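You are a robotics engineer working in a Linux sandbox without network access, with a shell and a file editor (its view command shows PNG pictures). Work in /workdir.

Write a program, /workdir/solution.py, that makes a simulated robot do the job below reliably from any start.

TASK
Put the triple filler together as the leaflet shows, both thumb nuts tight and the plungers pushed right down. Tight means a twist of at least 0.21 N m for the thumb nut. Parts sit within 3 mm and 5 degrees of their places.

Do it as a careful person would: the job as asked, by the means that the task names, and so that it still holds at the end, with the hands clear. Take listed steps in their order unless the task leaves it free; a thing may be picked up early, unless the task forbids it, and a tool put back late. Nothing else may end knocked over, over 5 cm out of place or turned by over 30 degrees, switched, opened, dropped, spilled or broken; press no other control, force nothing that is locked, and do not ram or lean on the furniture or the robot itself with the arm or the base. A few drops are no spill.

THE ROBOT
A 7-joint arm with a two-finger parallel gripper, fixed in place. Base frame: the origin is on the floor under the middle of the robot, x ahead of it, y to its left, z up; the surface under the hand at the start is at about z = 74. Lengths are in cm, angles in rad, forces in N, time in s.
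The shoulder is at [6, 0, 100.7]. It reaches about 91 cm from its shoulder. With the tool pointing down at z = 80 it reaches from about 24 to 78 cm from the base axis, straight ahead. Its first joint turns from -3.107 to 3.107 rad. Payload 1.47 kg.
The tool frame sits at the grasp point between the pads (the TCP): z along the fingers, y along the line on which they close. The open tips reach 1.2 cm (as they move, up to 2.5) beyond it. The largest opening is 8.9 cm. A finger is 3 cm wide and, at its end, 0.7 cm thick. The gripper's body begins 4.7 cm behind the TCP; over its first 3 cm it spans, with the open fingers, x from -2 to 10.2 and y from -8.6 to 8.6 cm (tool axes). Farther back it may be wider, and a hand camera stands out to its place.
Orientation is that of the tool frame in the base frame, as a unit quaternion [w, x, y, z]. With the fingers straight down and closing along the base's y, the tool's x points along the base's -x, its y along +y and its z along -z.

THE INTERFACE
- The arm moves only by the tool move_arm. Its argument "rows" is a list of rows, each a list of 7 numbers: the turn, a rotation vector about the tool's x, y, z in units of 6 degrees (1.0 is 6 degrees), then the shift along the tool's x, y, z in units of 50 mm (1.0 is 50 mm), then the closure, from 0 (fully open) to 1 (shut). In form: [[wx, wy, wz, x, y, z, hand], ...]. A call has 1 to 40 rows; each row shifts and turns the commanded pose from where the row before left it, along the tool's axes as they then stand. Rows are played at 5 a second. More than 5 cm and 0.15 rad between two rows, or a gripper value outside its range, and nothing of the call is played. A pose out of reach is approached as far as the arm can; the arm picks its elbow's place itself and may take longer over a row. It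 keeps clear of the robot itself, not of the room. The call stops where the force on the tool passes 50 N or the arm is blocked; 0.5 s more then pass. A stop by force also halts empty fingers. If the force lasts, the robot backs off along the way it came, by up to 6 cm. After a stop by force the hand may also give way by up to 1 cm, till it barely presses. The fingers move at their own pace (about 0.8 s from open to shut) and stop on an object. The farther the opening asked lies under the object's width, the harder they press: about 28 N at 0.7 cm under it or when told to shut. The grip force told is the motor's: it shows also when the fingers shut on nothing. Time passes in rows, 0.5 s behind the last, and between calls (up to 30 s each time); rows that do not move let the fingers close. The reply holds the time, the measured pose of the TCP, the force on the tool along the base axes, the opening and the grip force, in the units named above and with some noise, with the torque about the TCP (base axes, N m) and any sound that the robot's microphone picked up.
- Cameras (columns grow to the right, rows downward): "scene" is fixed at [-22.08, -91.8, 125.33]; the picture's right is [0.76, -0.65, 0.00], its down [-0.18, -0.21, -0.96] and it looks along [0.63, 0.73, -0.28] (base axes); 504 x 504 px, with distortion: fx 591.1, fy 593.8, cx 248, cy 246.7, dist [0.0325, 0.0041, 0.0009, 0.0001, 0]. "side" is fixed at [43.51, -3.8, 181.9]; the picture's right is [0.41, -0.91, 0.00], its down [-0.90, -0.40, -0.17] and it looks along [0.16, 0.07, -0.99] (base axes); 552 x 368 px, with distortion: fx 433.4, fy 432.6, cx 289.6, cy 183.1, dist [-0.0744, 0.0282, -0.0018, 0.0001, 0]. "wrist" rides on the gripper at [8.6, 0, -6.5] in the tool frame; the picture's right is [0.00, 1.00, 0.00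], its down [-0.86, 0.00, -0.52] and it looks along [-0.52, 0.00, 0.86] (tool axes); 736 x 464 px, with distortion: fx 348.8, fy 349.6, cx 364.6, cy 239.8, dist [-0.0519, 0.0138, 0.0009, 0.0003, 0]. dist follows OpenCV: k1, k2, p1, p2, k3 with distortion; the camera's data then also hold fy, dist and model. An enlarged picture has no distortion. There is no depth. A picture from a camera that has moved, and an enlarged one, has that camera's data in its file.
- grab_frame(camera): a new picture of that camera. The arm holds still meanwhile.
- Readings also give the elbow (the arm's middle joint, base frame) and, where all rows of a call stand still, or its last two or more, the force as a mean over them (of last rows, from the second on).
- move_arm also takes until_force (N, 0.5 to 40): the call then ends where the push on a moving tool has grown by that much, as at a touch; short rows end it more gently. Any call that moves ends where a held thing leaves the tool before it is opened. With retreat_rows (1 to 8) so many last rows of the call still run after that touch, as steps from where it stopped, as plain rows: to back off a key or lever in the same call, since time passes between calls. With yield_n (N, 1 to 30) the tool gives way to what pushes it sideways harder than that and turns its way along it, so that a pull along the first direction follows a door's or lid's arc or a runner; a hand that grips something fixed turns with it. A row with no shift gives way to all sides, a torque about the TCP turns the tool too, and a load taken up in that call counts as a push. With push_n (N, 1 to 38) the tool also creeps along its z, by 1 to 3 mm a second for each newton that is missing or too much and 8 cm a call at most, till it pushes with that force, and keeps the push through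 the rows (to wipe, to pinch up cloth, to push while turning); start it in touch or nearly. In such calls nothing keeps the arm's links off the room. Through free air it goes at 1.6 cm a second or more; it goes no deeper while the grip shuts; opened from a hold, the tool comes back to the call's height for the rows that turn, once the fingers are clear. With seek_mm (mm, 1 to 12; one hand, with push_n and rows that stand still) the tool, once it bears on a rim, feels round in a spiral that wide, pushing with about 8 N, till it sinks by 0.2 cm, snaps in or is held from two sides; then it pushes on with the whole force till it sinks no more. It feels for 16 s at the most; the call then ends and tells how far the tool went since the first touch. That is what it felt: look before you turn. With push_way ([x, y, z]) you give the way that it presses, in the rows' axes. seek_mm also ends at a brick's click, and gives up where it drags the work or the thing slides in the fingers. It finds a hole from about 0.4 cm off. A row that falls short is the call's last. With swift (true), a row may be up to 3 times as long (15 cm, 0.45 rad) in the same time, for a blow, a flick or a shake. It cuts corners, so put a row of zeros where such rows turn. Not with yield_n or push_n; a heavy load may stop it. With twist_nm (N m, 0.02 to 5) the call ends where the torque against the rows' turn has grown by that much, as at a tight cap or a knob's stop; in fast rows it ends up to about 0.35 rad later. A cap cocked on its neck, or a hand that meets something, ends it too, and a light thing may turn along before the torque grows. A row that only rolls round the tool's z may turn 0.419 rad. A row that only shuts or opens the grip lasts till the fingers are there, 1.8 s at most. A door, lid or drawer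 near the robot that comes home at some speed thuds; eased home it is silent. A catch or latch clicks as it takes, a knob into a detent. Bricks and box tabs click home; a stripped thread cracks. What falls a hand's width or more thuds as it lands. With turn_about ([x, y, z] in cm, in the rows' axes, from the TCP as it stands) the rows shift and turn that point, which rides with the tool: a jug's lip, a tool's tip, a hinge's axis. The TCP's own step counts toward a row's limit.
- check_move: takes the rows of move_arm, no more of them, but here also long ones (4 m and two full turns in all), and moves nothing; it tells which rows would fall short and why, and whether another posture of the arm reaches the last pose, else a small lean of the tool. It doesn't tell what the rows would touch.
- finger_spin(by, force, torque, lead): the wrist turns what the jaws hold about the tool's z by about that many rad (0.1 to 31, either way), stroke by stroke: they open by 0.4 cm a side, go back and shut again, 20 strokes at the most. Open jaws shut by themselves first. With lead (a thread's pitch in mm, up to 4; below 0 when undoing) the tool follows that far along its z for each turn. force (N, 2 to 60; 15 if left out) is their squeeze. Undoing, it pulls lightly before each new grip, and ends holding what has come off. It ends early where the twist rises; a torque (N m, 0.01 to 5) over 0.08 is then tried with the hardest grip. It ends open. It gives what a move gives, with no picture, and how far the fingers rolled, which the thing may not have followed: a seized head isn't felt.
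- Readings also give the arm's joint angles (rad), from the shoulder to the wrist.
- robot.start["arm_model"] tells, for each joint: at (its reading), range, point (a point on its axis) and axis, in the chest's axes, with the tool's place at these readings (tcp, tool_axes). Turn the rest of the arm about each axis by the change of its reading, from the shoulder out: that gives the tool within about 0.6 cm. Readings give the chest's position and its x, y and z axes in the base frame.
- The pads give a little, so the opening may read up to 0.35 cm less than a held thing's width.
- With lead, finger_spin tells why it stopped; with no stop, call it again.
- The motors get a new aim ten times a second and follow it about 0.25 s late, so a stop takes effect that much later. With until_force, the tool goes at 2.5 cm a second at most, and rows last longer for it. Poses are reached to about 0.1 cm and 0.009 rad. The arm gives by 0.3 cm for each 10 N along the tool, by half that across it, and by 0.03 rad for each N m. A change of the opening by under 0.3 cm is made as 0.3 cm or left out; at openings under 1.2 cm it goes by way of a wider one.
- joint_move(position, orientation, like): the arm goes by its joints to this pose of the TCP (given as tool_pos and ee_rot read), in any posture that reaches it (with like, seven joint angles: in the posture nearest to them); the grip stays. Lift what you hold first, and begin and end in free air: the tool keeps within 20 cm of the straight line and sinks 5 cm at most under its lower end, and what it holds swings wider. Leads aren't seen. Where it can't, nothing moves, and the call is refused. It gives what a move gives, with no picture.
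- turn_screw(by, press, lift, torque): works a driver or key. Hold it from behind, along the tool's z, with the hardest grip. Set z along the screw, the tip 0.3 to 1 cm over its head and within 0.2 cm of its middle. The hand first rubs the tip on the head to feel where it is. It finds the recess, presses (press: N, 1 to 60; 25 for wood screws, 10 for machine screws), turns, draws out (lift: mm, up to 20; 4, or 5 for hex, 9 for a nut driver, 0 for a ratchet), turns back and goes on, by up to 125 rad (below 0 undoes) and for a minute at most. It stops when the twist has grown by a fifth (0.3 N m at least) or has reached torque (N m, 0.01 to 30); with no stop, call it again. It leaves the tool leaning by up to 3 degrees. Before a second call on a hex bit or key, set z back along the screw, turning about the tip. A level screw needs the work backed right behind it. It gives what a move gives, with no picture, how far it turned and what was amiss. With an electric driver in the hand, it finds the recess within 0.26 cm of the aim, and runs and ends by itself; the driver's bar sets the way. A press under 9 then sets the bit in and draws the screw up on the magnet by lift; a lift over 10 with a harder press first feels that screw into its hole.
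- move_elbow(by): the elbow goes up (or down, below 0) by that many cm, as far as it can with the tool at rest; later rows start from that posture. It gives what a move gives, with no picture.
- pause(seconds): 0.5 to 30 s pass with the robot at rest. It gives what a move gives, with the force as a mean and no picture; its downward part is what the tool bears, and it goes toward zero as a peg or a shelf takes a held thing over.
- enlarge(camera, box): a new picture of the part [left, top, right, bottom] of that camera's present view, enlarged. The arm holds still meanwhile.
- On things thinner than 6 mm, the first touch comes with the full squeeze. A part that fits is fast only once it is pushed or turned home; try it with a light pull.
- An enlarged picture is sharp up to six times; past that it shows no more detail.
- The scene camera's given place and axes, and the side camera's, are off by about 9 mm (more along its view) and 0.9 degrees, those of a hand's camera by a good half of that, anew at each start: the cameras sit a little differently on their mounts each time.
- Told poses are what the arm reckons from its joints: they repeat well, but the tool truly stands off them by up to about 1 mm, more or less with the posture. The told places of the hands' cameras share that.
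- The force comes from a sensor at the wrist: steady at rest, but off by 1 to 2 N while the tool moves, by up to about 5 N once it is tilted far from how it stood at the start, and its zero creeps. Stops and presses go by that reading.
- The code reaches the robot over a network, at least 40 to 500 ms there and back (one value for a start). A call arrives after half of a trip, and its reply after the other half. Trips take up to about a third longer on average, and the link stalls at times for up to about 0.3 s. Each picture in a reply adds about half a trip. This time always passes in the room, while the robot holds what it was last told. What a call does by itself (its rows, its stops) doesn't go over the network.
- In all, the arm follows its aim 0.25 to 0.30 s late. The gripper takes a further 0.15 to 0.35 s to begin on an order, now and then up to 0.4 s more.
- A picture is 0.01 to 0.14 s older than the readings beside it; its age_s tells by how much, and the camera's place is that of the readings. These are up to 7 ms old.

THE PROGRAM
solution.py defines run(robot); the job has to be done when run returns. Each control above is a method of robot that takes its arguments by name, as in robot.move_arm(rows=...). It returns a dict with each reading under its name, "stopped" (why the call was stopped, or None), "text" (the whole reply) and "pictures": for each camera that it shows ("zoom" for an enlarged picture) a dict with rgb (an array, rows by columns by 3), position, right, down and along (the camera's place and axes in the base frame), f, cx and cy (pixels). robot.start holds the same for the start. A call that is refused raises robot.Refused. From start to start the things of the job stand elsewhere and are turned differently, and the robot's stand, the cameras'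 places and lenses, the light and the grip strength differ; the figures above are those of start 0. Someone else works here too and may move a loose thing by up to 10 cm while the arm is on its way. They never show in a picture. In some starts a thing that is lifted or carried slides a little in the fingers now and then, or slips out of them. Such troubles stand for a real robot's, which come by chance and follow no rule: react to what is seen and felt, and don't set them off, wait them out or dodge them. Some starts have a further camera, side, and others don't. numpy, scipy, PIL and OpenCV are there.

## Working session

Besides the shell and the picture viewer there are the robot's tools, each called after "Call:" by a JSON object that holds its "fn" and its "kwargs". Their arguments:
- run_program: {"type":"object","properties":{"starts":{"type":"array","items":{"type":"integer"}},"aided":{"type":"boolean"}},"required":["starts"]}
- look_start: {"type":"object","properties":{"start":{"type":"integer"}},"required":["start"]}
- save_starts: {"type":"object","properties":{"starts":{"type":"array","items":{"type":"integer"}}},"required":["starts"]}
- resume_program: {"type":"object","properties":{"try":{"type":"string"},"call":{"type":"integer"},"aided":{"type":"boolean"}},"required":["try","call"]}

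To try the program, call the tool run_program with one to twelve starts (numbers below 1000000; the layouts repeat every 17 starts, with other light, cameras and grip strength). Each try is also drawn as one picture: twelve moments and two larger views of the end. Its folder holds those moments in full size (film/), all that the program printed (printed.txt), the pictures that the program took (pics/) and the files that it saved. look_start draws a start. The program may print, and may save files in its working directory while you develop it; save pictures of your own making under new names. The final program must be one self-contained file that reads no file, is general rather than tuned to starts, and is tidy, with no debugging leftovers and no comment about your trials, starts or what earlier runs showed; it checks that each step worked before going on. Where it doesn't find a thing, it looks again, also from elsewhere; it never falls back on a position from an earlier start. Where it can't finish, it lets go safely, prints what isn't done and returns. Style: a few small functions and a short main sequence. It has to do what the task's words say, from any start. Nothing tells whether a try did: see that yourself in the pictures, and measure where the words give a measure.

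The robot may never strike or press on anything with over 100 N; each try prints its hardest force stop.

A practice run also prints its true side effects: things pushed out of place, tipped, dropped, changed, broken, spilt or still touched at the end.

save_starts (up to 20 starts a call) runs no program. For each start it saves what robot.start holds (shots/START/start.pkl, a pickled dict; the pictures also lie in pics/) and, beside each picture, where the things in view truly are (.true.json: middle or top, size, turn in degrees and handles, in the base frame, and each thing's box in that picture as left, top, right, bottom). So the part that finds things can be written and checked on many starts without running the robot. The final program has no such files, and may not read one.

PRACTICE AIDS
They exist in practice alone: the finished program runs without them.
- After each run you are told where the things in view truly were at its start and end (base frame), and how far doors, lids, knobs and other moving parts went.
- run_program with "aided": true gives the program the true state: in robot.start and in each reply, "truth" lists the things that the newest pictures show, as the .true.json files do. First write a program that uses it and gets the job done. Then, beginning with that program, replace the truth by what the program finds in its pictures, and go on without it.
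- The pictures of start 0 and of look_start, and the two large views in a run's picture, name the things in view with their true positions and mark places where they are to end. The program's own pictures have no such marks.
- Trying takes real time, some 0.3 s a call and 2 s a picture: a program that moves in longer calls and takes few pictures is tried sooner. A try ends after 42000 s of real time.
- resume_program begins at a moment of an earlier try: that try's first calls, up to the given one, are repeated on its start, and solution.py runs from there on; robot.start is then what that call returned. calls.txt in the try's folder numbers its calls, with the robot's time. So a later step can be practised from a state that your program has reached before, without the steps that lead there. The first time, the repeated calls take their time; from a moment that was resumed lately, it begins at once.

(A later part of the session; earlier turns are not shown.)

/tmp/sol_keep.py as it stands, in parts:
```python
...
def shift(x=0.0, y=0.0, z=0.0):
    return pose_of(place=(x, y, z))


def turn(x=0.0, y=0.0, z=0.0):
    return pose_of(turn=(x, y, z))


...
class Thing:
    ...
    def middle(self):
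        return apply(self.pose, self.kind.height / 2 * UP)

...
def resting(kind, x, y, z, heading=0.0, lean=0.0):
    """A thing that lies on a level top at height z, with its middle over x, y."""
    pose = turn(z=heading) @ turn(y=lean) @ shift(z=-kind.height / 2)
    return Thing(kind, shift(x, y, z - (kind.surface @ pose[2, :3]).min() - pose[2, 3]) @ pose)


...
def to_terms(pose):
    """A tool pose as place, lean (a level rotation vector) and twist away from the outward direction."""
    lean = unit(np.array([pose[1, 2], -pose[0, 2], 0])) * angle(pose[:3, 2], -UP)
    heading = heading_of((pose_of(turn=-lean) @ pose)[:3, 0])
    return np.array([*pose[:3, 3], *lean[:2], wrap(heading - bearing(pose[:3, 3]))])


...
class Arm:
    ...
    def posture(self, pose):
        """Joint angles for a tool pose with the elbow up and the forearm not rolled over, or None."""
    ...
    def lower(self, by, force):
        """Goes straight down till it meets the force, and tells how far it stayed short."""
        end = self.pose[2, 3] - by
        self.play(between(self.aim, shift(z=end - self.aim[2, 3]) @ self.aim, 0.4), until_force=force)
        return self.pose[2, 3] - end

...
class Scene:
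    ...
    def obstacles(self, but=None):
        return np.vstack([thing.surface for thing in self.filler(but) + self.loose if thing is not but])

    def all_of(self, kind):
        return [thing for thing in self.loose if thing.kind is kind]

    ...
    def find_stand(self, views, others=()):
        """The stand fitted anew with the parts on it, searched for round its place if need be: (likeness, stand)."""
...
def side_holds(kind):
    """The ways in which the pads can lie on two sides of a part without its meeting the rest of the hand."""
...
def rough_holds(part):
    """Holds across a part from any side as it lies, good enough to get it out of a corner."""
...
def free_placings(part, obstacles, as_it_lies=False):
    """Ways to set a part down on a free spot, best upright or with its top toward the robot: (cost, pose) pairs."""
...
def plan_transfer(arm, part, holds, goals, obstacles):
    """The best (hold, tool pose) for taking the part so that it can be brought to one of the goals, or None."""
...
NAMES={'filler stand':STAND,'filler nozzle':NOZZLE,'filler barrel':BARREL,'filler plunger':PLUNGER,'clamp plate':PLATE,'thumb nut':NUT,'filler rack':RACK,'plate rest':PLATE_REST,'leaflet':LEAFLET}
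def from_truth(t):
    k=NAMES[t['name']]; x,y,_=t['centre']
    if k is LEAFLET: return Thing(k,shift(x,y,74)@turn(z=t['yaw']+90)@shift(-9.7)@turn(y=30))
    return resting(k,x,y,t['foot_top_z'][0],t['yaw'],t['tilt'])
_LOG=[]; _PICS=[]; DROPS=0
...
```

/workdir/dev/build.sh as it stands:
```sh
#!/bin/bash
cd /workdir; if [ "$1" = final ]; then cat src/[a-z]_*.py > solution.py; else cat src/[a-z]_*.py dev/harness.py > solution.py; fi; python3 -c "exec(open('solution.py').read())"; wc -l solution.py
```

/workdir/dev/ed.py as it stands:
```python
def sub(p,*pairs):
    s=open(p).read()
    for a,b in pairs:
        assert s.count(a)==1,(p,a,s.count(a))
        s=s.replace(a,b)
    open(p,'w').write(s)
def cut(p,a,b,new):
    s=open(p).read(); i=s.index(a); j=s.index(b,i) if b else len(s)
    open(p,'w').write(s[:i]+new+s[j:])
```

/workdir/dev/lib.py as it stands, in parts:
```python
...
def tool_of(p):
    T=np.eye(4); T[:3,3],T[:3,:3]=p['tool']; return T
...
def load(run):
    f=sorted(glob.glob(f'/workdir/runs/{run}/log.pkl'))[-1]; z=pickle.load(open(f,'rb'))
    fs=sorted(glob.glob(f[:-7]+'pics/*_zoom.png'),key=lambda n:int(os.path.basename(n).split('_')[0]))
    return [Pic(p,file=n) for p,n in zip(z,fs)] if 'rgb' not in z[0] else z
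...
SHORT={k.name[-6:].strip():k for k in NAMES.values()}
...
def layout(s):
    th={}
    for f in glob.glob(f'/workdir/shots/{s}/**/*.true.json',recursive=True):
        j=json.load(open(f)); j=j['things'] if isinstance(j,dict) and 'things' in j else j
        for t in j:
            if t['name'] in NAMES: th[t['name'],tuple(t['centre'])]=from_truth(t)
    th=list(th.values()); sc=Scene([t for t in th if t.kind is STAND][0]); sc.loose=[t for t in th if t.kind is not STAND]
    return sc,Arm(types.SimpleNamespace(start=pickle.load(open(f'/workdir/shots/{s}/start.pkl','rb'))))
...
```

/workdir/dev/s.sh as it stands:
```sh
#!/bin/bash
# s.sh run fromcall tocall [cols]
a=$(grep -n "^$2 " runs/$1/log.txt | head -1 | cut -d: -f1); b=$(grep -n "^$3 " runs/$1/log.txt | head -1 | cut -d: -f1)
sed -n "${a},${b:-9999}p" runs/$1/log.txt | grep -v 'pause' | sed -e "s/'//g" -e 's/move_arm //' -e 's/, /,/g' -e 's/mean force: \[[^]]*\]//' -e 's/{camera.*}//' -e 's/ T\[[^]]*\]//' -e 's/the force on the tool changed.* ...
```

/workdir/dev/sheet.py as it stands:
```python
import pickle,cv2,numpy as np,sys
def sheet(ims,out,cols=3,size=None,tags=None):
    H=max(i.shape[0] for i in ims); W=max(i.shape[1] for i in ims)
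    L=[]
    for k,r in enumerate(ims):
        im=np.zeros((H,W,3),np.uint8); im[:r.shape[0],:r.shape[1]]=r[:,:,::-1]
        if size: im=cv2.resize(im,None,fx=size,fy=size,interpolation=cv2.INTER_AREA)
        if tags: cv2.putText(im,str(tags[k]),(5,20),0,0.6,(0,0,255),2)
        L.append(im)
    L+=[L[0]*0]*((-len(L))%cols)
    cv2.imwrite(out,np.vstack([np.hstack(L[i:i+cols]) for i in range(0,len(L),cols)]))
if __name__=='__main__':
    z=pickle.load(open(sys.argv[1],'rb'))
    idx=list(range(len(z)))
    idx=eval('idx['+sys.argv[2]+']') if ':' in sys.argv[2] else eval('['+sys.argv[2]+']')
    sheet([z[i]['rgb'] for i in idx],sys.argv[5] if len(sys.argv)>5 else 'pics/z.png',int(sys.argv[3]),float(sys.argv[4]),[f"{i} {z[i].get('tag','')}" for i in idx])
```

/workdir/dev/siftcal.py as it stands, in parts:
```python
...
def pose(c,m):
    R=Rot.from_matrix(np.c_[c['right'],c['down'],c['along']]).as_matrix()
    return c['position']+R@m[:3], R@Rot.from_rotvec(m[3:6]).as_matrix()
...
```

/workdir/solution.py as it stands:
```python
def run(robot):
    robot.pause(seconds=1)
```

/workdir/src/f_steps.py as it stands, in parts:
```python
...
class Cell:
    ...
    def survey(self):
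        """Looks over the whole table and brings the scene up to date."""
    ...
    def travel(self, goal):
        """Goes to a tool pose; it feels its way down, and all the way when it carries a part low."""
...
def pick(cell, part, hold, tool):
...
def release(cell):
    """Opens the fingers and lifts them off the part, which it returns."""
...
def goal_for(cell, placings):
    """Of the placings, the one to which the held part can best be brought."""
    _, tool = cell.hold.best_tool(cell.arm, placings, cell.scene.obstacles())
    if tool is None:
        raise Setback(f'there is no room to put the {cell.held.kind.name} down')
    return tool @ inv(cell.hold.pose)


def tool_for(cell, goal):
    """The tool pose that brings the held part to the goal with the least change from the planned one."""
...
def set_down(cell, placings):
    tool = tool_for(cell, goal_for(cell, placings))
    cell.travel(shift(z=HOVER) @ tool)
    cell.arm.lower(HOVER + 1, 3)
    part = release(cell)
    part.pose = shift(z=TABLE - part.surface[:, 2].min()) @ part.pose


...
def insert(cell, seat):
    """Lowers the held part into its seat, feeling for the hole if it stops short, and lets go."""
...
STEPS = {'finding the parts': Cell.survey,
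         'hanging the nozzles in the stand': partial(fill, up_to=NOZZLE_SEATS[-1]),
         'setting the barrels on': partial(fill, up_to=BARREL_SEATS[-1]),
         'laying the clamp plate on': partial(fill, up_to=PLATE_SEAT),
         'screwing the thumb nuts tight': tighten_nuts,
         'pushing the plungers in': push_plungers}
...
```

Call:
{"fn": "resume_program", "kwargs": {"try": "027_start37", "call": 400}}

```text
start 37: the program ran to its end; ended at 859 s after 1 calls; force stops 0; side effects: none; picture: runs/028_start37/film.png
truly, at the start (base frame, cm): filler stand middle [63.1, 2.8, 81.1], turned -92.0 degrees; filler nozzle middle [48.7, 19.2, 76.0], turned 42.0 degrees; filler barrel middle [46.1, 3.1, 77.0], turned 83.0 degrees; filler plunger middle [52.0, 33.1, 78.2], turned 41.0 degrees; filler nozzle middle [76.0, 13.8, 76.0], turned -122.0 degrees; filler barrel middle [51.6, -3.4, 77.0], turned 38.0 degrees; filler plunger middle [68.7, 26.1, 78.8], turned -88.0 degrees; filler nozzle middle [52.1, 7.6, 76.0], turned -112.0 degrees; filler barrel middle [48.6, -32.4, 77.0], turned -123.0 degrees; filler plunger middle [68.9, 20.1, 78.8], turned -88.0 degrees; clamp plate middle [64.9, -24.8, 75.9], turned -80.0 degrees; thumb nut middle [77.2, -3.5, 74.7], turned -106.0 degrees; thumb nut middle [79.9, 5.3, 74.7], turned 3.0 degrees; filler rack middle [65.2, 26.0, 75.7], turned -88.0 degrees
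truly, at the end (base frame, cm): filler stand middle [63.1, 2.8, 81.1], turned -92.0 degrees; filler nozzle middle [63.3, 7.7, 79.0], turned 66.0 degrees; filler barrel middle [62.8, -2.2, 82.9], turned 77.0 degrees; filler plunger middle [52.0, 33.1, 78.2], turned 41.0 degrees; filler nozzle middle [63.1, 2.8, 79.0], turned -63.0 degrees; filler barrel middle [63.2, 2.7, 82.9], turned 110.0 degrees; filler plunger middle [68.7, 26.1, 78.8], turned -88.0 degrees; filler nozzle middle [62.9, -2.2, 79.0], turned -164.0 degrees; filler barrel middle [63.2, 7.7, 82.9], turned -24.0 degrees; filler plunger middle [68.9, 20.1, 78.8], turned -88.0 degrees; clamp plate middle [63.1, 2.9, 86.2], turned 88.0 degrees; thumb nut middle [62.8, -7.0, 88.0], turned -116.0 degrees; thumb nut middle [72.2, 7.2, 74.7], turned 150.0 degrees; filler rack middle [65.2, 26.0, 75.7], turned -88.0 degrees; plate rest middle [64.9, -24.8, 74.8], turned -80.0 degrees
```

```bash
cd /workdir && cp /tmp/sol_keep.py solution.py; python3 - <<'E'
import re,glob,math
out=[]
for f in sorted(glob.glob('/workdir/runs/02[67]_*/log.txt')):
    for l in open(f):
        m=re.match(r'# find_stand.*stand\[(.*?)\] l0.0 h(\S+)',l)
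        if m: st=eval(m[1]); h=math.radians(float(m[2]))
        m=re.match(r'# >>> insert  seat\((.{6}) (\S+)\)',l)
        if m: k=m[1]; x=float(m[2])
        if 'injected drop in' in l:
            p=eval(re.search(r' p(\[.*?\])',l)[1]); d=math.hypot(p[0]-st[0]-x*math.cos(h),p[1]-st[1]-x*math.sin(h))
            out.append((round(d,1),k,p[2],f[14:25],'thud' in l))
for o in sorted(out)[:14]: print(o)
E
n=$(grep -B1 'fell short' runs/027_start46/log.txt | head -1 | cut -d' ' -f1); grep "^$((n-3)) \|^$((n-2)) \|^$((n-1)) \|^$n \|^$((n+2)) \|^$((n+3)) " runs/027_start46/log.txt | sed -e 's/ F\[.*g[0-9.]* / /' | cut -c1-330;  n=$(grep -B1 'touched some' runs/027_start46/log.txt | head -1 | cut -d' ' -f1); dev/s.sh 027_start46 $((n-5)) $((n+1)); n=$(grep -B1 'met some' runs/027_start46/log.txt | head -1 | cut -d' ' -f1); dev/s.sh 027_start46 $((n-1)) $((n+1)); dev/s.sh 027_start37 742 752
```

```text
(0.7, 'nozzle', 100.97, '026_start41', False)
(1.1, 'nozzle', 87.83, '027_start42', False)
(1.3, 'barrel', 92.61, '026_start46', False)
(1.5, 'mb nut', 92.19, '026_start43', False)
(2.1, 'nozzle', 87.61, '026_start37', False)
(2.2, 'nozzle', 84.99, '026_start46', False)
(2.3, 'nozzle', 84.94, '026_start40', False)
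(2.4, 'barrel', 90.56, '027_start37', False)
(3.3, 'nozzle', 93.48, '026_start41', False)
(3.9, 'nozzle', 87.5, '027_start50', False)
(4.0, 'mb nut', 92.04, '026_start49', False)
(4.1, 'mb nut', 92.21, '027_start37', False)
(4.6, 'barrel', 92.09, '026_start44', False)
(4.9, 'barrel', 94.34, '027_start45', False)
435 pause {'seconds': 0.5} t965.4 p[49.28, -19.64, 77.43] mean force: [-0.06, 1.45, 0.63]
436 enlarge {'camera': 'wrist', 'box': [244.3, 261.12, 453.12, 464.0]} pic177
437 move_arm {'rows': 17} t970.1 p[49.18, -19.53, 100.97] 
437 joint_move {} REFUSED it found no way there; nothing moved
438 move_arm {'rows': 15} t973.6 p[60.04, -9.19, 100.95] out of reach, approached as far as the arm can: row 11 (row 11: joint 6 at its end (1 is at the shoulder); short by 0.6 cm and 0.035 rad)
440 move_arm {'rows': 32, 'until_force': 6.0} t978.9 p[56.28, -13.96, 101.3] out of reach, approached as far as the arm can: row 11 (row 11: joint 6, 7 at its end (1 is at the shoulder); short by 0.6 cm and 0.017 rad)
441 move_arm {'rows': 11, 'until_force': 12} t980.1 p[56.14, -13.94, 101.84] out of reach, approached as far as the arm can: row 2 (row 2: joint 6, 7 at its end (1 is at the shoulder); short by 0.6 cm and 0.0 rad)
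136 {1} t280.6 p[57.32,-4.77,82.41] F[0.1,-0.1,0.3] w5.08 g0.0 
137 {11,uf6.0} t283.6 p[57.26,-4.77,78.23] F[-0.1,-0.3,0.2] w5.08 g0.0 
138 {1} t285.7 p[57.25,-4.78,78.24] F[-0.5,-0.4,0.5] w3.53 g27.9 
140 enlarge  pic60
# >>> set_down  
141 {27,uf6.0} t289.2 p[57.06,-4.81,78.94] F[-2.2,0.0,-1.4] w3.53 g27.5 stopped in row 2: touch
# !!! set_down the hand touched something on its way 
142 {11,uf12} t292.5 p[57.22,-4.83,85.05] F[-0.2,-0.3,0.2] w3.53 g28.2 
347 {1} t743.4 p[82.73,4.76,81.77] F[0.0,0.5,-0.3] w5.11 g0.1 
348 {11,uf6.0} t746.4 p[82.87,4.82,77.71] F[-2.4,0.6,3.1] w5.11 g0.4 
# !!! pick the fingers met something at the nozzle 
349 {17} t750.8 p[78.91,4.67,100.73] F[0.3,0.4,-0.2] w5.11 g0.0 
742 {1} t1941.7 p[42.12,34.03,111.0] F[0.1,0.3,0.4] w5.43 g0.0 
744 {13,uf6.0} t1952.3 p[65.16,16.16,83.99] F[-0.2,0.9,0.1] w5.43 g0.1 
746 enlarge  pic244
# look_again  lunger[67.29,16.01,77.0] l60.7 h170.8 -> lunger[67.26,16.09,77.0] l60.7 h170.2 fits 1.02 0.96 1.02 0.96
747 {1} t1954.8 p[65.21,16.29,84.04] F[-0.7,0.9,-0.1] w5.43 g0.1 
748 {10,uf6.0} t1957.6 p[65.21,16.27,80.26] F[-0.6,1.0,0.0] w5.43 g0.2 
749 {1} t1959.4 p[65.49,16.27,80.36] F[4.4,1.9,-0.1] w1.4 g28.3  | stopped in row 1: the held thing left the tool; the commanded pose is now the measured one
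751 enlarge  pic245
# >>> set_down  
752 {40,uf6.0} t1982.8 p[46.78,33.26,81.46] F[0.0,0.9,-0.4] w1.4 g28.0 
```

```bash
cd /workdir/dev && python3 - <<'E'
from lib import *
z=load('027_start37'); last=None
for p in z:
    if 355<p['n']<510 and p.get('truth'):
        for t in p['truth']:
            if t['name']=='thumb nut' and t['centre'][1]>0 and t['centre']!=last: last=t['centre']; print(p['n'],t['centre'],t['tilt'],t['yaw'])
E
cd ..; printf 'def run(robot):\n    robot.pause(seconds=1)\n' > solution.py
```

```text
356 [79.9, 5.1, 74.8] 0 2.0
363 [69.6, 6.4, 75.5] 133 71.0
396 [71.2, 8.2, 74.7] 180 75.0
422 [71.2, 8.1, 74.8] 180 74.0
434 [50.0, 21.1, 74.7] 180 94.0
439 [49.9, 21.0, 74.8] 180 95.0
447 [56.1, 12.7, 75.3] 90 -31.0
486 [50.0, 21.1, 75.3] 90 -35.0
491 [50.0, 21.0, 75.3] 90 -35.0
498 [63.4, 12.6, 89.8] 4 20.0
506 [63.4, 12.6, 88.0] 0 20.0
```

Call:
{"fn": "resume_program", "kwargs": {"try": "027_start37", "call": 735}}

```text
start 37: the program ran to its end; ended at 1997 s after 1 calls; force stops 0; side effects: none; picture: runs/029_start37/film.png
truly, at the start (base frame, cm): filler stand middle [63.1, 2.8, 81.1], turned -92.0 degrees; filler nozzle middle [48.7, 19.2, 76.0], turned 42.0 degrees; filler barrel middle [46.1, 3.1, 77.0], turned 83.0 degrees; filler plunger middle [52.0, 33.1, 78.2], turned 41.0 degrees; filler nozzle middle [76.0, 13.8, 76.0], turned -122.0 degrees; filler barrel middle [51.6, -3.4, 77.0], turned 38.0 degrees; filler plunger middle [68.7, 26.1, 78.8], turned -88.0 degrees; filler nozzle middle [52.1, 7.6, 76.0], turned -112.0 degrees; filler barrel middle [48.6, -32.4, 77.0], turned -123.0 degrees; filler plunger middle [68.9, 20.1, 78.8], turned -88.0 degrees; clamp plate middle [64.9, -24.8, 75.9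], turned -80.0 degrees; thumb nut middle [77.2, -3.5, 74.7], turned -106.0 degrees; thumb nut middle [79.9, 5.3, 74.7], turned 3.0 degrees; filler rack middle [65.2, 26.0, 75.7], turned -88.0 degrees
truly, at the end (base frame, cm): filler stand middle [63.0, 2.8, 81.1], turned -92.0 degrees; filler nozzle middle [63.2, 7.8, 79.0], turned 67.0 degrees; filler barrel middle [62.9, -2.1, 82.9], turned 78.0 degrees; filler plunger middle [53.8, 30.1, 75.3], turned 12.0 degrees; filler nozzle middle [63.1, 2.8, 79.0], turned -63.0 degrees; filler barrel middle [63.1, 2.8, 82.9], turned 110.0 degrees; filler plunger middle [73.7, 10.8, 75.3], turned 110.0 degrees; filler nozzle middle [62.9, -2.1, 79.0], turned -164.0 degrees; filler barrel middle [63.2, 7.7, 82.9], turned -24.0 degrees; filler plunger middle [62.9, -2.2, 85.3], turned -148.0 degrees; clamp plate middle [63.1, 2.8, 86.4], turned 89.0 degrees; thumb nut middle [62.8, -7.0, 87.1], turned -89.0 degrees; thumb nut middle [44.4, 14.4, 74.7], turned -92.0 degrees; filler rack middle [65.2, 26.0, 75.7], turned -88.0 degrees
```

```bash
cd /workdir && cp /tmp/sol_keep.py solution.py; cd dev; python3 - <<'E'
from lib import *
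for f in sorted(glob.glob('/workdir/runs/02[67]_*/log.txt')):
    run=f.split('/')[-2]; z=load(run); drops=[]
    for l in open(f):
        m=re.match(r'# >>> pick  (.{6})\[(.*?)\] l(\S+).*\) \[(.*?)\]',l)
        if m: k=SHORT[m[1].strip()]; tool=eval(m[4])
        if 'injected drop in' in l: drops.append((int(l.split()[0]),k,eval(re.search(r' p(\[.*?\])',l)[1])[2]-tool[2]))
    for n,k,h in drops:
        before=[t['centre'] for p in z if p['n']<n for t in p['truth'] or [] if NAMES.get(t['name']) is k]
        new=[t for p in z if n<p['n']<n+22 for t in p['truth'] or [] if NAMES.get(t['name']) is k and min(norm(np.subtract(t['centre'],b)) for b in before)>.5]
        if new and (new[-1]['foot_top_z'][0]>74.3 or min(abs(new[-1]['tilt']-r) for r in k.rests+(180,))>4): print(run,k.name,'h%.0f'%h,new[-1]['centre'],new[-1]['tilt'],new[-1]['foot_top_z'])
E
```

```text
026_start34 clamp plate h2 [68.4, -24.5, 75.8] 19 [74.0, 77.7]
026_start34 clamp plate h3 [63.8, -14.5, 75.2] 8 [74.0, 76.5]
026_start34 clamp plate h8 [60.7, -1.8, 75.1] 21 [74.0, 76.1]
026_start35 thumb nut h15 [60.5, 9.4, 76.0] 0 [75.3, 76.8]
026_start37 nozzle h9 [64.7, 4.3, 81.6] 0 [79.6, 83.7]
026_start41 nozzle h24 [56.1, -4.2, 79.0] 0 [77.0, 81.1]
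026_start49 thumb nut h15 [47.8, -9.4, 87.2] 0 [86.5, 88.0]
027_start37 thumb nut h15 [69.6, 6.4, 75.5] 133 [73.6, 77.3]
027_start37 plunger h15 [67.2, 16.1, 77.1] 61 [73.8, 80.5]
027_start39 clamp plate h10 [64.8, -25.5, 75.9] 0 [75.6, 76.2]
027_start42 nozzle h7 [58.9, -7.5, 77.3] 0 [75.3, 79.4]
027_start42 nozzle h11 [54.2, -9.3, 79.0] 0 [77.0, 81.1]
027_start45 barrel h15 [56.6, -8.9, 76.7] 110 [73.7, 79.7]
027_start45 clamp plate h9 [68.2, -15.7, 75.2] 173 [74.0, 76.4]
027_start45 plunger h15 [61.6, 6.9, 90.6] 0 [86.4, 94.8]
027_start46 nozzle h7 [59.3, -5.2, 77.3] 116 [74.5, 80.1]
```

```bash
cd /workdir && dev/s.sh 027_start37 468 476; grep 'held thing left' runs/02[67]_*/log.txt | grep -v '#' | sed -e 's/ F\[.*\] w/ w/' | cut -c1-170
```

```text
469 enlarge  pic157
# look_again  mb nut[56.18,12.61,75.25] l90.3 h-121.3 -> mb nut[56.14,12.64,75.25] l90.3 h-121.3 fits 1.07 1.17 1.07 1.17
470 {1} t1043.1 p[54.83,13.49,80.78] F[-0.4,0.3,0.4] w2.69 g0.0 
471 {10,uf6.0} t1045.9 p[54.87,13.41,77.29] F[-0.6,0.2,0.1] w2.69 g0.0 
472 {1} t1047.4 p[54.87,13.41,77.3] F[0.0,0.3,0.4] w1.48 g27.7 
474 enlarge  pic158
# >>> set_down  
475 {14,uf6.0} t1056.0 p[48.74,21.89,78.58] F[-0.1,0.0,-0.5] w1.48 g28.4 
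476 {6,uf3} t1057.8 p[48.75,21.91,77.26] F[-0.4,0.5,0.8] w1.48 g27.9 stopped in row 6: touch
runs/027_start37/log.txt:749 move_arm {'rows': 1} t1959.4 p[65.49, 16.27, 80.36] w1.4 g28.3 mean force: [1.23, 0.7, 0.39] | stopped in row 1: the held thing left the tool
runs/027_start42/log.txt:105 move_arm {'rows': 28, 'until_force': 6.0} t200.8 p[70.23, -9.54, 80.34] w1.92 g1.6 stopped in row 7: the held thing left the tool; the comman
runs/027_start45/log.txt:76 move_arm {'rows': 15} t150.0 p[48.0, 8.53, 83.85] w0.0 g16.7 stopped in row 4: the held thing left the tool; the commanded pose is now the mea
runs/027_start47/log.txt:354 move_arm {'rows': 34, 'until_force': 6.0} t862.8 p[52.88, -17.46, 84.97] w2.49 g0.0 stopped in row 13: the held thing left the tool; the comm
runs/027_start50/log.txt:132 move_arm {'rows': 16} t335.2 p[55.45, -26.08, 82.85] w0.0 g22.7 stopped in row 4: the held thing left the tool; the commanded pose is now the
runs/027_start50/log.txt:774 move_arm {'rows': 15, 'until_force': 6.0} t2366.8 p[46.98, 32.99, 86.71] w0.0 g20.6 stopped in row 14: the held thing left the tool; the comm
```

```bash
cd /workdir && export OMP_NUM_THREADS=1 OPENBLAS_NUM_THREADS=1 && python3 - <<'E'
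import sys; sys.path.insert(0,'dev')
from ed import *
sub('src/f_steps.py',
("    cell.travel(shift(z=HOVER) @ tool)\n    cell.arm.lower(HOVER + 1, 3)\n","    cell.travel(shift(z=3.5) @ tool)\n    cell.arm.lower(6, 3)\n"))
E
cat > dev/exp1.py <<'E'

def _exp(cell):
    sc=cell.scene
    def take(part,placings=None,holds=None):
        ob=sc.obstacles(but=part); pl=placings or free_placings(part,ob)
        pick(cell,part,*plan_transfer(cell.arm,part,holds or list(side_holds(part.kind)),pl,ob)); return pl
    def at(part,lean,**k):
        pl=free_placings(part,sc.obstacles(but=part)); spot=Thing(part.kind,pl[0][1]).middle
        return [(0,resting(part.kind,*spot[:2],74+d,h,lean).pose@turn(z=s)) for h in range(0,360,30) for s in (0,180) for d in (0,.4)]
    nuts=sorted(sc.all_of(NUT),key=lambda t:t.middle[1]); pls=sorted(sc.all_of(PLUNGER),key=lambda t:t.middle[1])
    print('faces',nuts[0].middle.round(),'nutdrop',nuts[1].middle.round(),'topple',pls[0].middle.round(),'plungerdrop',pls[1].middle.round())
    set_down(cell,take(nuts[0],at(nuts[0],90))); part=sc.loose[-1]
    set_down(cell,take(part,free_placings(part,sc.obstacles(but=part),True),[h for h in rough_holds(part) if h.width<1.7]))
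    set_down(cell,take(pls[0],at(pls[0],55))); cell.survey()
    for old in (nuts[1],pls[1]):
        part=min(sc.all_of(old.kind),key=lambda t:norm(t.middle-old.middle))
        pl=take(part); cell.travel(shift(z=16.5)@tool_for(cell,goal_for(cell,pl))); release(cell); cell.survey()
_s=list(STEPS.items()); STEPS=dict(_s[:1]+[('exp',lambda c,once=[]: once or (once.append(1),_exp(c)))]+_s[1:])
E
dev/build.sh; cat dev/exp1.py >> solution.py
```

```text
1629 solution.py
```

Call:
{"fn": "run_program", "kwargs": {"starts": [51,56], "aided": true}}

```text
start 51: the program ran to its end; ended at 57 s after 39 calls; force stops 0; side effects: none; picture: runs/030_start51/film.png
truly, at the start (base frame, cm): filler stand middle [51.6, 6.0, 81.1], turned -87.0 degrees; filler nozzle middle [65.9, -0.4, 76.0], turned 108.0 degrees; filler barrel middle [55.5, -12.1, 77.0], turned -31.0 degrees; filler plunger middle [55.5, 37.6, 78.2], turned -165.0 degrees; filler nozzle middle [78.1, 21.9, 76.0], turned -96.0 degrees; filler barrel middle [62.4, -7.9, 77.0], turned 117.0 degrees; filler plunger middle [53.1, 23.6, 78.2], turned -132.0 degrees; filler nozzle middle [66.3, 12.4, 76.0], turned 133.0 degrees; filler barrel middle [71.7, -11.6, 77.0], turned -2.0 degrees; filler plunger middle [69.2, 23.4, 78.8], turned -94.0 degrees; clamp plate middle [71.1, -27.3, 75.9], turned -89.0 degrees; thumb nut middle [77.5, 12.6, 74.7], turned 142.0 degrees; thumb nut middle [78.1, 5.2, 74.7], turned -44.0 degrees; filler rack middle [66.2, 29.7, 75.7], turned -94.0 degrees
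truly, at the end (base frame, cm): filler stand middle [51.6, 6.0, 81.1], turned -87.0 degrees; filler nozzle middle [65.9, -0.4, 76.0], turned 108.0 degrees; filler barrel middle [55.5, -12.1, 77.0], turned -31.0 degrees; filler plunger middle [55.5, 37.6, 78.2], turned -165.0 degrees; filler nozzle middle [78.1, 21.9, 76.0], turned -96.0 degrees; filler barrel middle [62.4, -7.9, 77.0], turned 117.0 degrees; filler plunger middle [53.1, 23.6, 78.2], turned -132.0 degrees; filler nozzle middle [66.3, 12.4, 76.0], turned 133.0 degrees; filler barrel middle [71.7, -11.6, 77.0], turned -2.0 degrees; filler plunger middle [69.2, 23.4, 78.8], turned -94.0 degrees; clamp plate middle [71.1, -27.3, 75.9], turned -89.0 degrees; thumb nut middle [77.5, 12.6, 74.7], turned 142.0 degrees; thumb nut middle [78.1, 5.2, 74.7], turned -44.0 degrees; plate rest middle [71.1, -27.3, 74.8], turned -89.0 degrees
faces [78.  5. 75.] nutdrop [77. 13. 75.] topple [69. 23. 79.] plungerdrop [53. 24. 78.]
^^^^^^
  File "solution.py", line 1535, in run
    if not persist(cell, step):
           ~~~~~~~^^^^^^^^^^^^
  File "solution.py", line 1514, in persist
    step(cell)
    ~~~~^^^^^^
  File "solution.py", line 1647, in <lambda>
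    _s=list(STEPS.items()); STEPS=dict(_s[:1]+[('exp',lambda c,once=[]: once or (once.append(1),_exp(c)))]+_s[1:])
                                                                                                ~~~~^^^
  File "solution.py", line 1641, in _exp
    set_down(cell,take(nuts[0],at(nuts[0],90))); part=sc.loose[-1]
                  ~~~~^^^^^^^^^^^^^^^^^^^^^^^^
  File "solution.py", line 1635, in take
    pick(cell,part,*plan_transfer(cell.arm,part,holds or list(side_holds(part.kind)),pl,ob)); return pl
    ~~~~^^^^^^^^^^^^^^^^^^^^^^^^^^^^^^^^^^^^^^^^^^^^^^^^^^^^^^^^^^^^^^^^^^^^^^^^^^^^^^^^^^^^
TypeError: Value after * must be an iterable, not NoneType

cpu 26 s, 18 pics, 250 MB

start 56: the program ran to its end; ended at 43 s after 38 calls; force stops 0; side effects: none; picture: runs/030_start56/film.png
truly, at the start (base frame, cm): filler stand middle [52.4, -7.6, 81.1], turned 104.0 degrees; filler nozzle middle [75.5, 10.7, 76.0], turned 25.0 degrees; filler barrel middle [79.2, -25.4, 77.0], turned -177.0 degrees; filler plunger middle [70.3, 26.5, 78.2], turned 82.0 degrees; filler nozzle middle [81.9, 25.1, 76.0], turned -155.0 degrees; filler barrel middle [52.1, -40.9, 77.0], turned -64.0 degrees; filler plunger middle [58.6, 24.0, 78.8], turned -102.0 degrees; filler nozzle middle [64.3, -1.1, 76.0], turned -174.0 degrees; filler barrel middle [53.3, -26.0, 77.0], turned 152.0 degrees; filler plunger middle [59.9, 10.0, 78.2], turned 64.0 degrees; clamp plate middle [65.9, -28.2, 75.9], turned -87.0 degrees; thumb nut middle [79.6, -10.3, 74.7], turned -90.0 degrees; thumb nut middle [76.0, -15.1, 74.7], turned 71.0 degrees; filler rack middle [55.1, 24.7, 75.7], turned -102.0 degrees
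truly, at the end (base frame, cm): filler stand middle [52.4, -7.6, 81.1], turned 104.0 degrees; filler nozzle middle [75.5, 10.7, 76.0], turned 25.0 degrees; filler barrel middle [79.2, -25.4, 77.0], turned -177.0 degrees; filler plunger middle [70.3, 26.5, 78.2], turned 82.0 degrees; filler nozzle middle [81.9, 25.1, 76.0], turned -155.0 degrees; filler barrel middle [52.1, -40.9, 77.0], turned -64.0 degrees; filler plunger middle [58.6, 24.0, 78.8], turned -102.0 degrees; filler nozzle middle [64.3, -1.1, 76.0], turned -174.0 degrees; filler barrel middle [53.3, -26.0, 77.0], turned 152.0 degrees; filler plunger middle [59.9, 10.0, 78.2], turned 64.0 degrees; clamp plate middle [65.9, -28.2, 75.9], turned -87.0 degrees; thumb nut middle [79.6, -10.3, 74.7], turned -90.0 degrees; thumb nut middle [76.0, -15.1, 74.7], turned 71.0 degrees; filler rack middle [55.1, 24.7, 75.7], turned -102.0 degrees
faces [ 76. -15.  75.] nutdrop [ 80. -10.  75.] topple [60. 10. 78.] plungerdrop [59. 24. 79.]
^^^^^^
  File "solution.py", line 1535, in run
    if not persist(cell, step):
           ~~~~~~~^^^^^^^^^^^^
  File "solution.py", line 1514, in persist
    step(cell)
    ~~~~^^^^^^
  File "solution.py", line 1647, in <lambda>
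    _s=list(STEPS.items()); STEPS=dict(_s[:1]+[('exp',lambda c,once=[]: once or (once.append(1),_exp(c)))]+_s[1:])
                                                                                                ~~~~^^^
  File "solution.py", line 1641, in _exp
    set_down(cell,take(nuts[0],at(nuts[0],90))); part=sc.loose[-1]
                  ~~~~^^^^^^^^^^^^^^^^^^^^^^^^
  File "solution.py", line 1635, in take
    pick(cell,part,*plan_transfer(cell.arm,part,holds or list(side_holds(part.kind)),pl,ob)); return pl
    ~~~~^^^^^^^^^^^^^^^^^^^^^^^^^^^^^^^^^^^^^^^^^^^^^^^^^^^^^^^^^^^^^^^^^^^^^^^^^^^^^^^^^^^^
TypeError: Value after * must be an iterable, not NoneType

cpu 27 s, 18 pics, 252 MB
```

```bash
cd /workdir && export OMP_NUM_THREADS=1 OPENBLAS_NUM_THREADS=1 && cd dev && python3 - <<'E'
from lib import *
z=load('027_start46'); sc,arm=layout(12)
for p in z[-8:]: print(p['n'],np.array(p['read']['joint angles']),to_terms(tool_of(p)),arm.posture(tool_of(p)))
print(arm.model['point'],arm.model['axis'],arm.model['at'])
E
cd ..; grep -B2 -A1 REFUSED runs/027_*/log.txt | sed -e 's/ F\[.*\] w/ w/' | cut -c10-140 | head -70
```

```text
407 [ 0.64 -0.29  0.03  2.19 -0.56  0.78  0.98] [ 49.25  26.05 109.69  -0.23 -37.92 -31.06] [ 0.67 -0.28  0.    2.18 -0.58  0.79  0.99]
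408 [ 0.64 -0.29  0.03  2.19 -0.56  0.78  0.98] [ 49.25  26.05 109.69  -0.23 -37.92 -31.06] [ 0.67 -0.28  0.    2.18 -0.58  0.79  0.99]
409 [ 0.64 -0.29  0.03  2.19 -0.56  0.78  0.98] [ 49.25  26.05 109.69  -0.23 -37.92 -31.06] [ 0.67 -0.28  0.    2.18 -0.58  0.79  0.99]
410 [ 0.64 -0.29  0.03  2.19 -0.56  0.78  0.98] [ 49.25  26.05 109.69  -0.23 -37.92 -31.06] [ 0.67 -0.28  0.    2.18 -0.58  0.79  0.99]
416 [-0.43  0.19  0.    2.41  0.38  0.28 -0.72] [ 50.18 -20.54  81.13  -1.24 -17.    21.22] [-0.45  0.19  0.02  2.41  0.37  0.28 -0.71]
421 [-0.48  0.31  0.07  2.4   0.48  0.17 -0.82] [ 50.13 -20.5   76.95  -1.24 -17.    21.21] [-0.46  0.31  0.05  2.4   0.5   0.17 -0.83]
431 [-0.49  0.44  0.04  2.75  0.01 -0.96 -0.02] [ 48.73 -20.39  81.15 -22.38 -46.87   0.06] [-0.44  0.44 -0.    2.75  0.   -0.96 -0.  ]
436 [-0.26  0.62  0.08  2.63  0.5  -1.03  0.02] [ 49.28 -19.64  77.43 -33.69 -39.7  -15.97] [-0.19  0.62  0.01  2.64  0.49 -1.01  0.06]
[[  6.     0.     0.  ]
 [  6.     0.     0.  ]
 [  4.98 -17.51  23.47]
 [  9.87 -16.08  24.75]
 [ 42.58  -4.93  30.99]
 [ 42.58  -4.93  30.99]
 [ 49.41  -1.62  21.29]] [[ 0.    0.    1.  ]
 [-1.    0.06  0.  ]
 [-0.03 -0.6   0.8 ]
 [-0.36  0.75  0.55]
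 [ 0.9   0.44 -0.01]
 [-0.44  0.9  -0.  ]
 [-0.   -0.   -1.  ]] [ 1.51 -0.64 -1.15  1.87 -0.58  1.56 -2.69]
start37/log.txt-# >>> insert  seat(barrel -5)
start37/log.txt-209 move_arm {'rows': 17} t423.4 p[48.36, 7.47, 100.96] w3.61 g28.3 
start37/log.txt:209 joint_move {} REFUSED it found no way there; nothing moved
start37/log.txt-210 move_arm {'rows': 26} t429.5 p[63.8, -0.67, 101.03] w3.61 g27.9 

start37/log.txt-# >>> insert  seat(lunger 5)
start37/log.txt-795 move_arm {'rows': 18} t2078.3 p[45.19, 33.15, 101.04] w2.55 g27.8 
start37/log.txt:795 joint_move {} REFUSED it found no way there; nothing moved
start37/log.txt-796 move_arm {'rows': 24} t2084.3 p[63.35, 9.28, 100.96] w2.55 g28.1 

start44/log.txt-# >>> insert  seat(lunger -5)
start44/log.txt-460 move_arm {'rows': 18} t1511.0 p[52.32, -27.65, 100.95] w2.56 g27.9 
start44/log.txt:460 joint_move {} REFUSED it found no way there; nothing moved
start44/log.txt-461 move_arm {'rows': 25} t1517.5 p[55.54, -8.37, 100.96] w2.56 g28.2 

start46/log.txt-# >>> insert  seat(nozzle 0)
start46/log.txt-437 move_arm {'rows': 17} t970.1 p[49.18, -19.53, 100.97] w3.53 g27.6 
start46/log.txt:437 joint_move {} REFUSED it found no way there; nothing moved
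start46/log.txt-438 move_arm {'rows': 15} t973.6 p[60.04, -9.19, 100.95] w3.53 g27.9 out of reach, approached as far as the arm can
```

```bash
cd /workdir && ls && ls dev src && wc -l src/*.py && cat dev/build.sh && cat src/b_arm.py
```

```text
dev
pics
runs
shots
solution.py
src
start0
dev:
aided1.py
aided2.py
aided3.py
base0.py
bench17.pkl
bench20.pkl
bench22.pkl
bench25.pkl
bench28.pkl
bench32.pkl
build.sh
ed.py
exp1.py
harness.py
lib.py
m6.npy
mc.py
mc0.txt
mc1.txt
mcv.py
mkbench.py
mount0.npy
mount1.npy
mount10.npy
mount12.npy
mount13.npy
mount14.npy
mount16.npy
mount17.npy
mount2.npy
mount20.npy
mount22.npy
mount25.npy
mount28.npy
mount3.npy
mount32.npy
mount4.npy
mount5.npy
mount6.npy
mount7.npy
mount8.npy
mount9.npy
ortho.py
plantest.py
resume.py
s.sh
sc11.pkl
sheet.py
show.sh
siftcal.py
t1.py
t10.py
t11.py
t12.py
t13.py
t2.py
t20.py
t21.py
t22.py
t23.py
t24.py
t25.py
t26.py
t27.py
t28.py
t29.py
t3.py
t30.py
t31.py
t32.py
t33.py
t34.py
t35.py
t36.py
t4.py
t40.py
t41.py
t42.py
t5.py
t6.py
t7.py
t8.py
t9.py
v.py

src:
a_shapes.py
b_arm.py
c_vision.py
d_scene.py
e_plan.py
f_steps.py
  329 src/a_shapes.py
  208 src/b_arm.py
  237 src/c_vision.py
  189 src/d_scene.py
  182 src/e_plan.py
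  394 src/f_steps.py
 1539 total
#!/bin/bash
cd /workdir; if [ "$1" = final ]; then cat src/[a-z]_*.py > solution.py; else cat src/[a-z]_*.py dev/harness.py > solution.py; fi; python3 -c "exec(open('solution.py').read())"; wc -l solution.py
# ---------------------------------------------------------------- the arm

WIDEST = 8.9
SHOULDER = np.array([6.0, 0.0, 100.7])
LONGEST_STRETCH = 64.7          # from the shoulder to the wrist, a little under a straight arm's
REACH = 88.5                    # from the shoulder's axis to the farthest spot on the table that the pads can hold


def fingertip(width):
    """How far the tips reach beyond the TCP; they swing forward as they close."""
    return np.sqrt(5.5 ** 2 - (width / 2 - 0.9) ** 2) - 3.0


def hand_boxes(width):
    """The hand's half at y > 0 as (low, high) corners in tool axes; all but the fingers are padded."""
    y, tip = width / 2, fingertip(width)
    return np.array([
        [(-1.6, y, tip - 4.4), (1.6, y + 0.7, tip)],                    # pad
        [(-0.8, y, tip - 4.4), (0.8, y + 1.4, tip - 1.1)],              # finger
        [(-1.6, y, -4.7), (1.6, y + 2.0, tip - 4.0)],                   # knuckle
        [(-1.1, y, -9.2), (1.1, min(y + 5.2, 8.9), tip - 4.6)],         # link
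        [(-3.0, -5.6, -8.0), (3.0, 5.6, -4.4)],                         # palm
        [(-4.4, -5.6, -30.0), (4.4, 5.6, -8.0)],                        # body
        [(-6.0, -2.5, -12.8), (0.0, 2.5, -7.9)],                        # cable box
        [(0.0, -1.0, -13.6), (9.0, 1.0, -8.6)],                         # camera stalk
        [(6.8, -1.9, -10.8), (11.5, 1.9, -6.0)]])                       # camera


def hand_at(place, heading, lean=0.0):
    """The hand with its camera toward heading, and its fingers leaning that way from straight down."""
    return shift(*place) @ turn(z=heading) @ turn(y=-lean) @ turn(x=180)


def bearing(place):
    return heading_of(place[:2] - SHOULDER[:2])


def to_terms(pose):
    """A tool pose as place, lean (a level rotation vector) and twist away from the outward direction."""
    lean = unit(np.array([pose[1, 2], -pose[0, 2], 0])) * angle(pose[:3, 2], -UP)
    heading = heading_of((pose_of(turn=-lean) @ pose)[:3, 0])
    return np.array([*pose[:3, 3], *lean[:2], wrap(heading - bearing(pose[:3, 3]))])


def from_terms(terms):
    return pose_of(terms[:3], (*terms[3:5], 0)) @ hand_at((0, 0, 0), terms[5] + bearing(terms))


def between(start, end, step):
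    """Poses after start up to end; the twist never passes the stop of the last joint."""
    a, b = to_terms(start), to_terms(end)
    swing = norm(b[3:5] - a[3:5]) + abs(b[5] - a[5]) + abs(bearing(b) - bearing(a))
    count = int(max(norm(b[:3] - a[:3]) / step, swing / 7)) + 1
    return [from_terms(terms) for terms in np.linspace(a, b, count + 1)[1:]]


def stretch(pose):
    """The distance from the shoulder to the wrist that a tool pose needs."""
    span = pose[:3, 3] - 24.7 * pose[:3, 2] - SHOULDER
    along = span @ pose[:3, 2]
    return np.hypot(along, norm(span - along * pose[:3, 2]) - 7.6)


def drawn_in(pose):
    """The pose, shifted toward the robot as far as is needed to reach it."""
    for _ in range(30):
        if stretch(pose) > LONGEST_STRETCH:
            pose = shift(*unit((SHOULDER - pose[:3, 3])[:2])) @ pose
    return pose


def is_bent_back(joints):
    """Whether the wrist would have to pass its straight position to get to its usual bend."""
    return joints is not None and np.sin(joints[5]) * np.cos(joints[4]) < 0.1


class Arm:
    def __init__(self, robot):
        self.robot = robot
        self.model = {key: np.array(value, float) for key, value in robot.start['arm_model'].items()}
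        self.chest = shift(*robot.start['chest position'])
        self.closure = 0.0
        self.read(robot.start)
        self.aim = self.pose        # the commanded pose, from which rows go on

    def read(self, reply):
        self.pose, self.width, self.joints = shift(*reply['tool_pos']), reply['gripper_width'], reply['joint angles']
        self.pose[:3, :3] = Rotation.from_quat(np.roll(reply['ee_rot'], -1)).as_matrix()

    def call(self, control, **arguments):
        try:
            reply = getattr(self.robot, control)(**arguments)
        except self.robot.Refused as refusal:
            raise Setback(f'{control} was refused: {refusal}')
        if 'tool_pos' in reply:
            self.read(reply)
        return reply

    def linkage(self, joints):
        """The tool pose, and a point and the direction of each joint's axis."""
        chain, points, axes = self.chest, [], []
        for point, axis, by in zip(self.model['point'], self.model['axis'], joints - self.model['at']):
            points.append(apply(chain, point))
            axes.append(chain[:3, :3] @ axis)
            link = pose_of(turn=np.degrees(by) * axis)
            link[:3, 3] = point - link[:3, :3] @ point
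            chain = chain @ link
        tool = shift(*self.model['tcp'])
        tool[:3, :3] = self.model['tool_axes'].T
        return chain @ tool, np.array(points), np.array(axes)

    def posture(self, pose):
        """Joint angles for a tool pose with the elbow up and the forearm not rolled over, or None."""
        terms, eagerness = to_terms(pose), np.array([1, 1, 0.3, 1, 1, 1, 1])
        low, high = self.model['range'].T + np.outer([1, -1], [.15, .15, .15, .15, 1.2, .15, .15])
        for bend in (0.9, -0.9):
            joints = np.array([np.radians(bearing(terms)), 0.4, 0, 1.7, 0, bend, -np.radians(terms[5])])
            for _ in range(30):
                tool, points, axes = self.linkage(joints)
                error = np.r_[(pose - tool)[:3, 3] / 30, np.radians(turn_of(pose @ inv(tool)))]
                if norm(error) < 0.005:
                    return joints
                jacobian = np.c_[np.cross(axes, tool[:3, 3] - points) / 30, axes].T * eagerness
                step = jacobian.T @ np.linalg.solve(jacobian @ jacobian.T + 0.002 * np.eye(6), error)
                joints = np.clip(joints + step * eagerness / max(1, 2 * norm(step)), low, high)
        return None

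    def forearm(self, joints):
        """Points along the forearm from the wrist back."""
        _, points, axes = self.linkage(joints)
        return points[4] - np.outer([0, 7, 14], axes[4])

    def play(self, poses, **limits):
        """Runs through the poses and tells whether a touch stopped it."""
        for first in range(0, len(poses), 40):
            part = poses[first:first + 40]
            steps = [inv(a) @ b for a, b in zip([self.aim, *part], part)]
            rows = [np.r_[turn_of(step) / 6, step[:3, 3] / 5, self.closure].tolist() for step in steps]
            stopped = self.call('move_arm', rows=rows, **limits)['stopped']
            self.settle(part[-1])
            if stopped and 'as was asked' not in stopped:
                raise Setback(stopped.split(';')[0])
            if stopped:
                return True
        return False

    def settle(self, wanted):
        """Reckons the commanded pose anew from where the tool was sent and where it is."""
        miss = inv(wanted) @ self.pose
        share = 1.0 if norm(miss[:3, 3]) > 0.25 or norm(turn_of(miss)) > 1 else 0.4
        self.aim = wanted @ pose_of(share * miss[:3, 3], share * turn_of(miss))

    def off(self, pose):
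        return norm((self.pose - pose)[:3, 3])

    def go(self, *poses, within=0.4, **limits):
        """Moves through free air by way of the poses, and makes up for a miss at the last."""
        if self.play([pose for a, b in zip([self.aim, *poses], poses) for pose in between(a, b, 3.0)], **limits):
            raise Setback('the hand touched something on its way')
        for _ in range(3):
            if within < self.off(poses[-1]) < 3:
                self.play(between(self.aim, poses[-1], 1.0))
        if self.off(poses[-1]) > max(within, 0.4):
            raise Setback('the arm fell short of a pose')

    def lower(self, by, force):
        """Goes straight down till it meets the force, and tells how far it stayed short."""
        end = self.pose[2, 3] - by
        self.play(between(self.aim, shift(z=end - self.aim[2, 3]) @ self.aim, 0.4), until_force=force)
        return self.pose[2, 3] - end

    def lift(self, by, **limits):
        return self.play(between(self.aim, shift(z=by) @ self.aim, 0.6), **limits)

    def press(self, force, **options):
        """Pushes straight down with a force."""
        way = (-UP @ self.pose[:3, :3]).tolist()
        self.call('move_arm', rows=[[0.0] * 6 + [self.closure]] * 8, push_n=force, push_way=way, **options)
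        self.aim = self.pose

    def turn_joints(self, joints):
        pose = self.linkage(joints)[0]
        orientation = np.roll(Rotation.from_matrix(pose[:3, :3]).as_quat(), 1)
        self.call('joint_move', position=pose[:3, 3].tolist(), orientation=orientation.tolist(), like=joints.tolist())
        self.settle(pose)

    def jump(self, pose):
        """Goes to a pose high over the table: by the joints, in stages if the arm rolls far, or else by rows."""
        goal, floor = self.posture(pose), min(pose[2, 3], self.pose[2, 3])
        if goal is not None:
            with suppress(Setback):
                for joints in np.linspace(self.joints, goal, int(abs(goal - self.joints)[[2, 4]].max() / 0.8) + 2)[1:]:
                    joints[3] -= max(0, floor - self.linkage(joints)[0][2, 3]) / 40
                    self.turn_joints(joints)
                return
        self.go(pose, within=3)

    def jaws(self, width):
        self.closure = float(np.clip(1 - width / WIDEST, 0, 1))
        self.call('move_arm', rows=[[0.0] * 6 + [self.closure]])

    def spin(self, **arguments):
        """Turns what is between the fingers stroke by stroke, and returns the robot's account of it."""
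        text = self.call('finger_spin', **arguments)['text']
        self.aim, self.closure = self.pose, 1 - self.width / WIDEST
        return text
```

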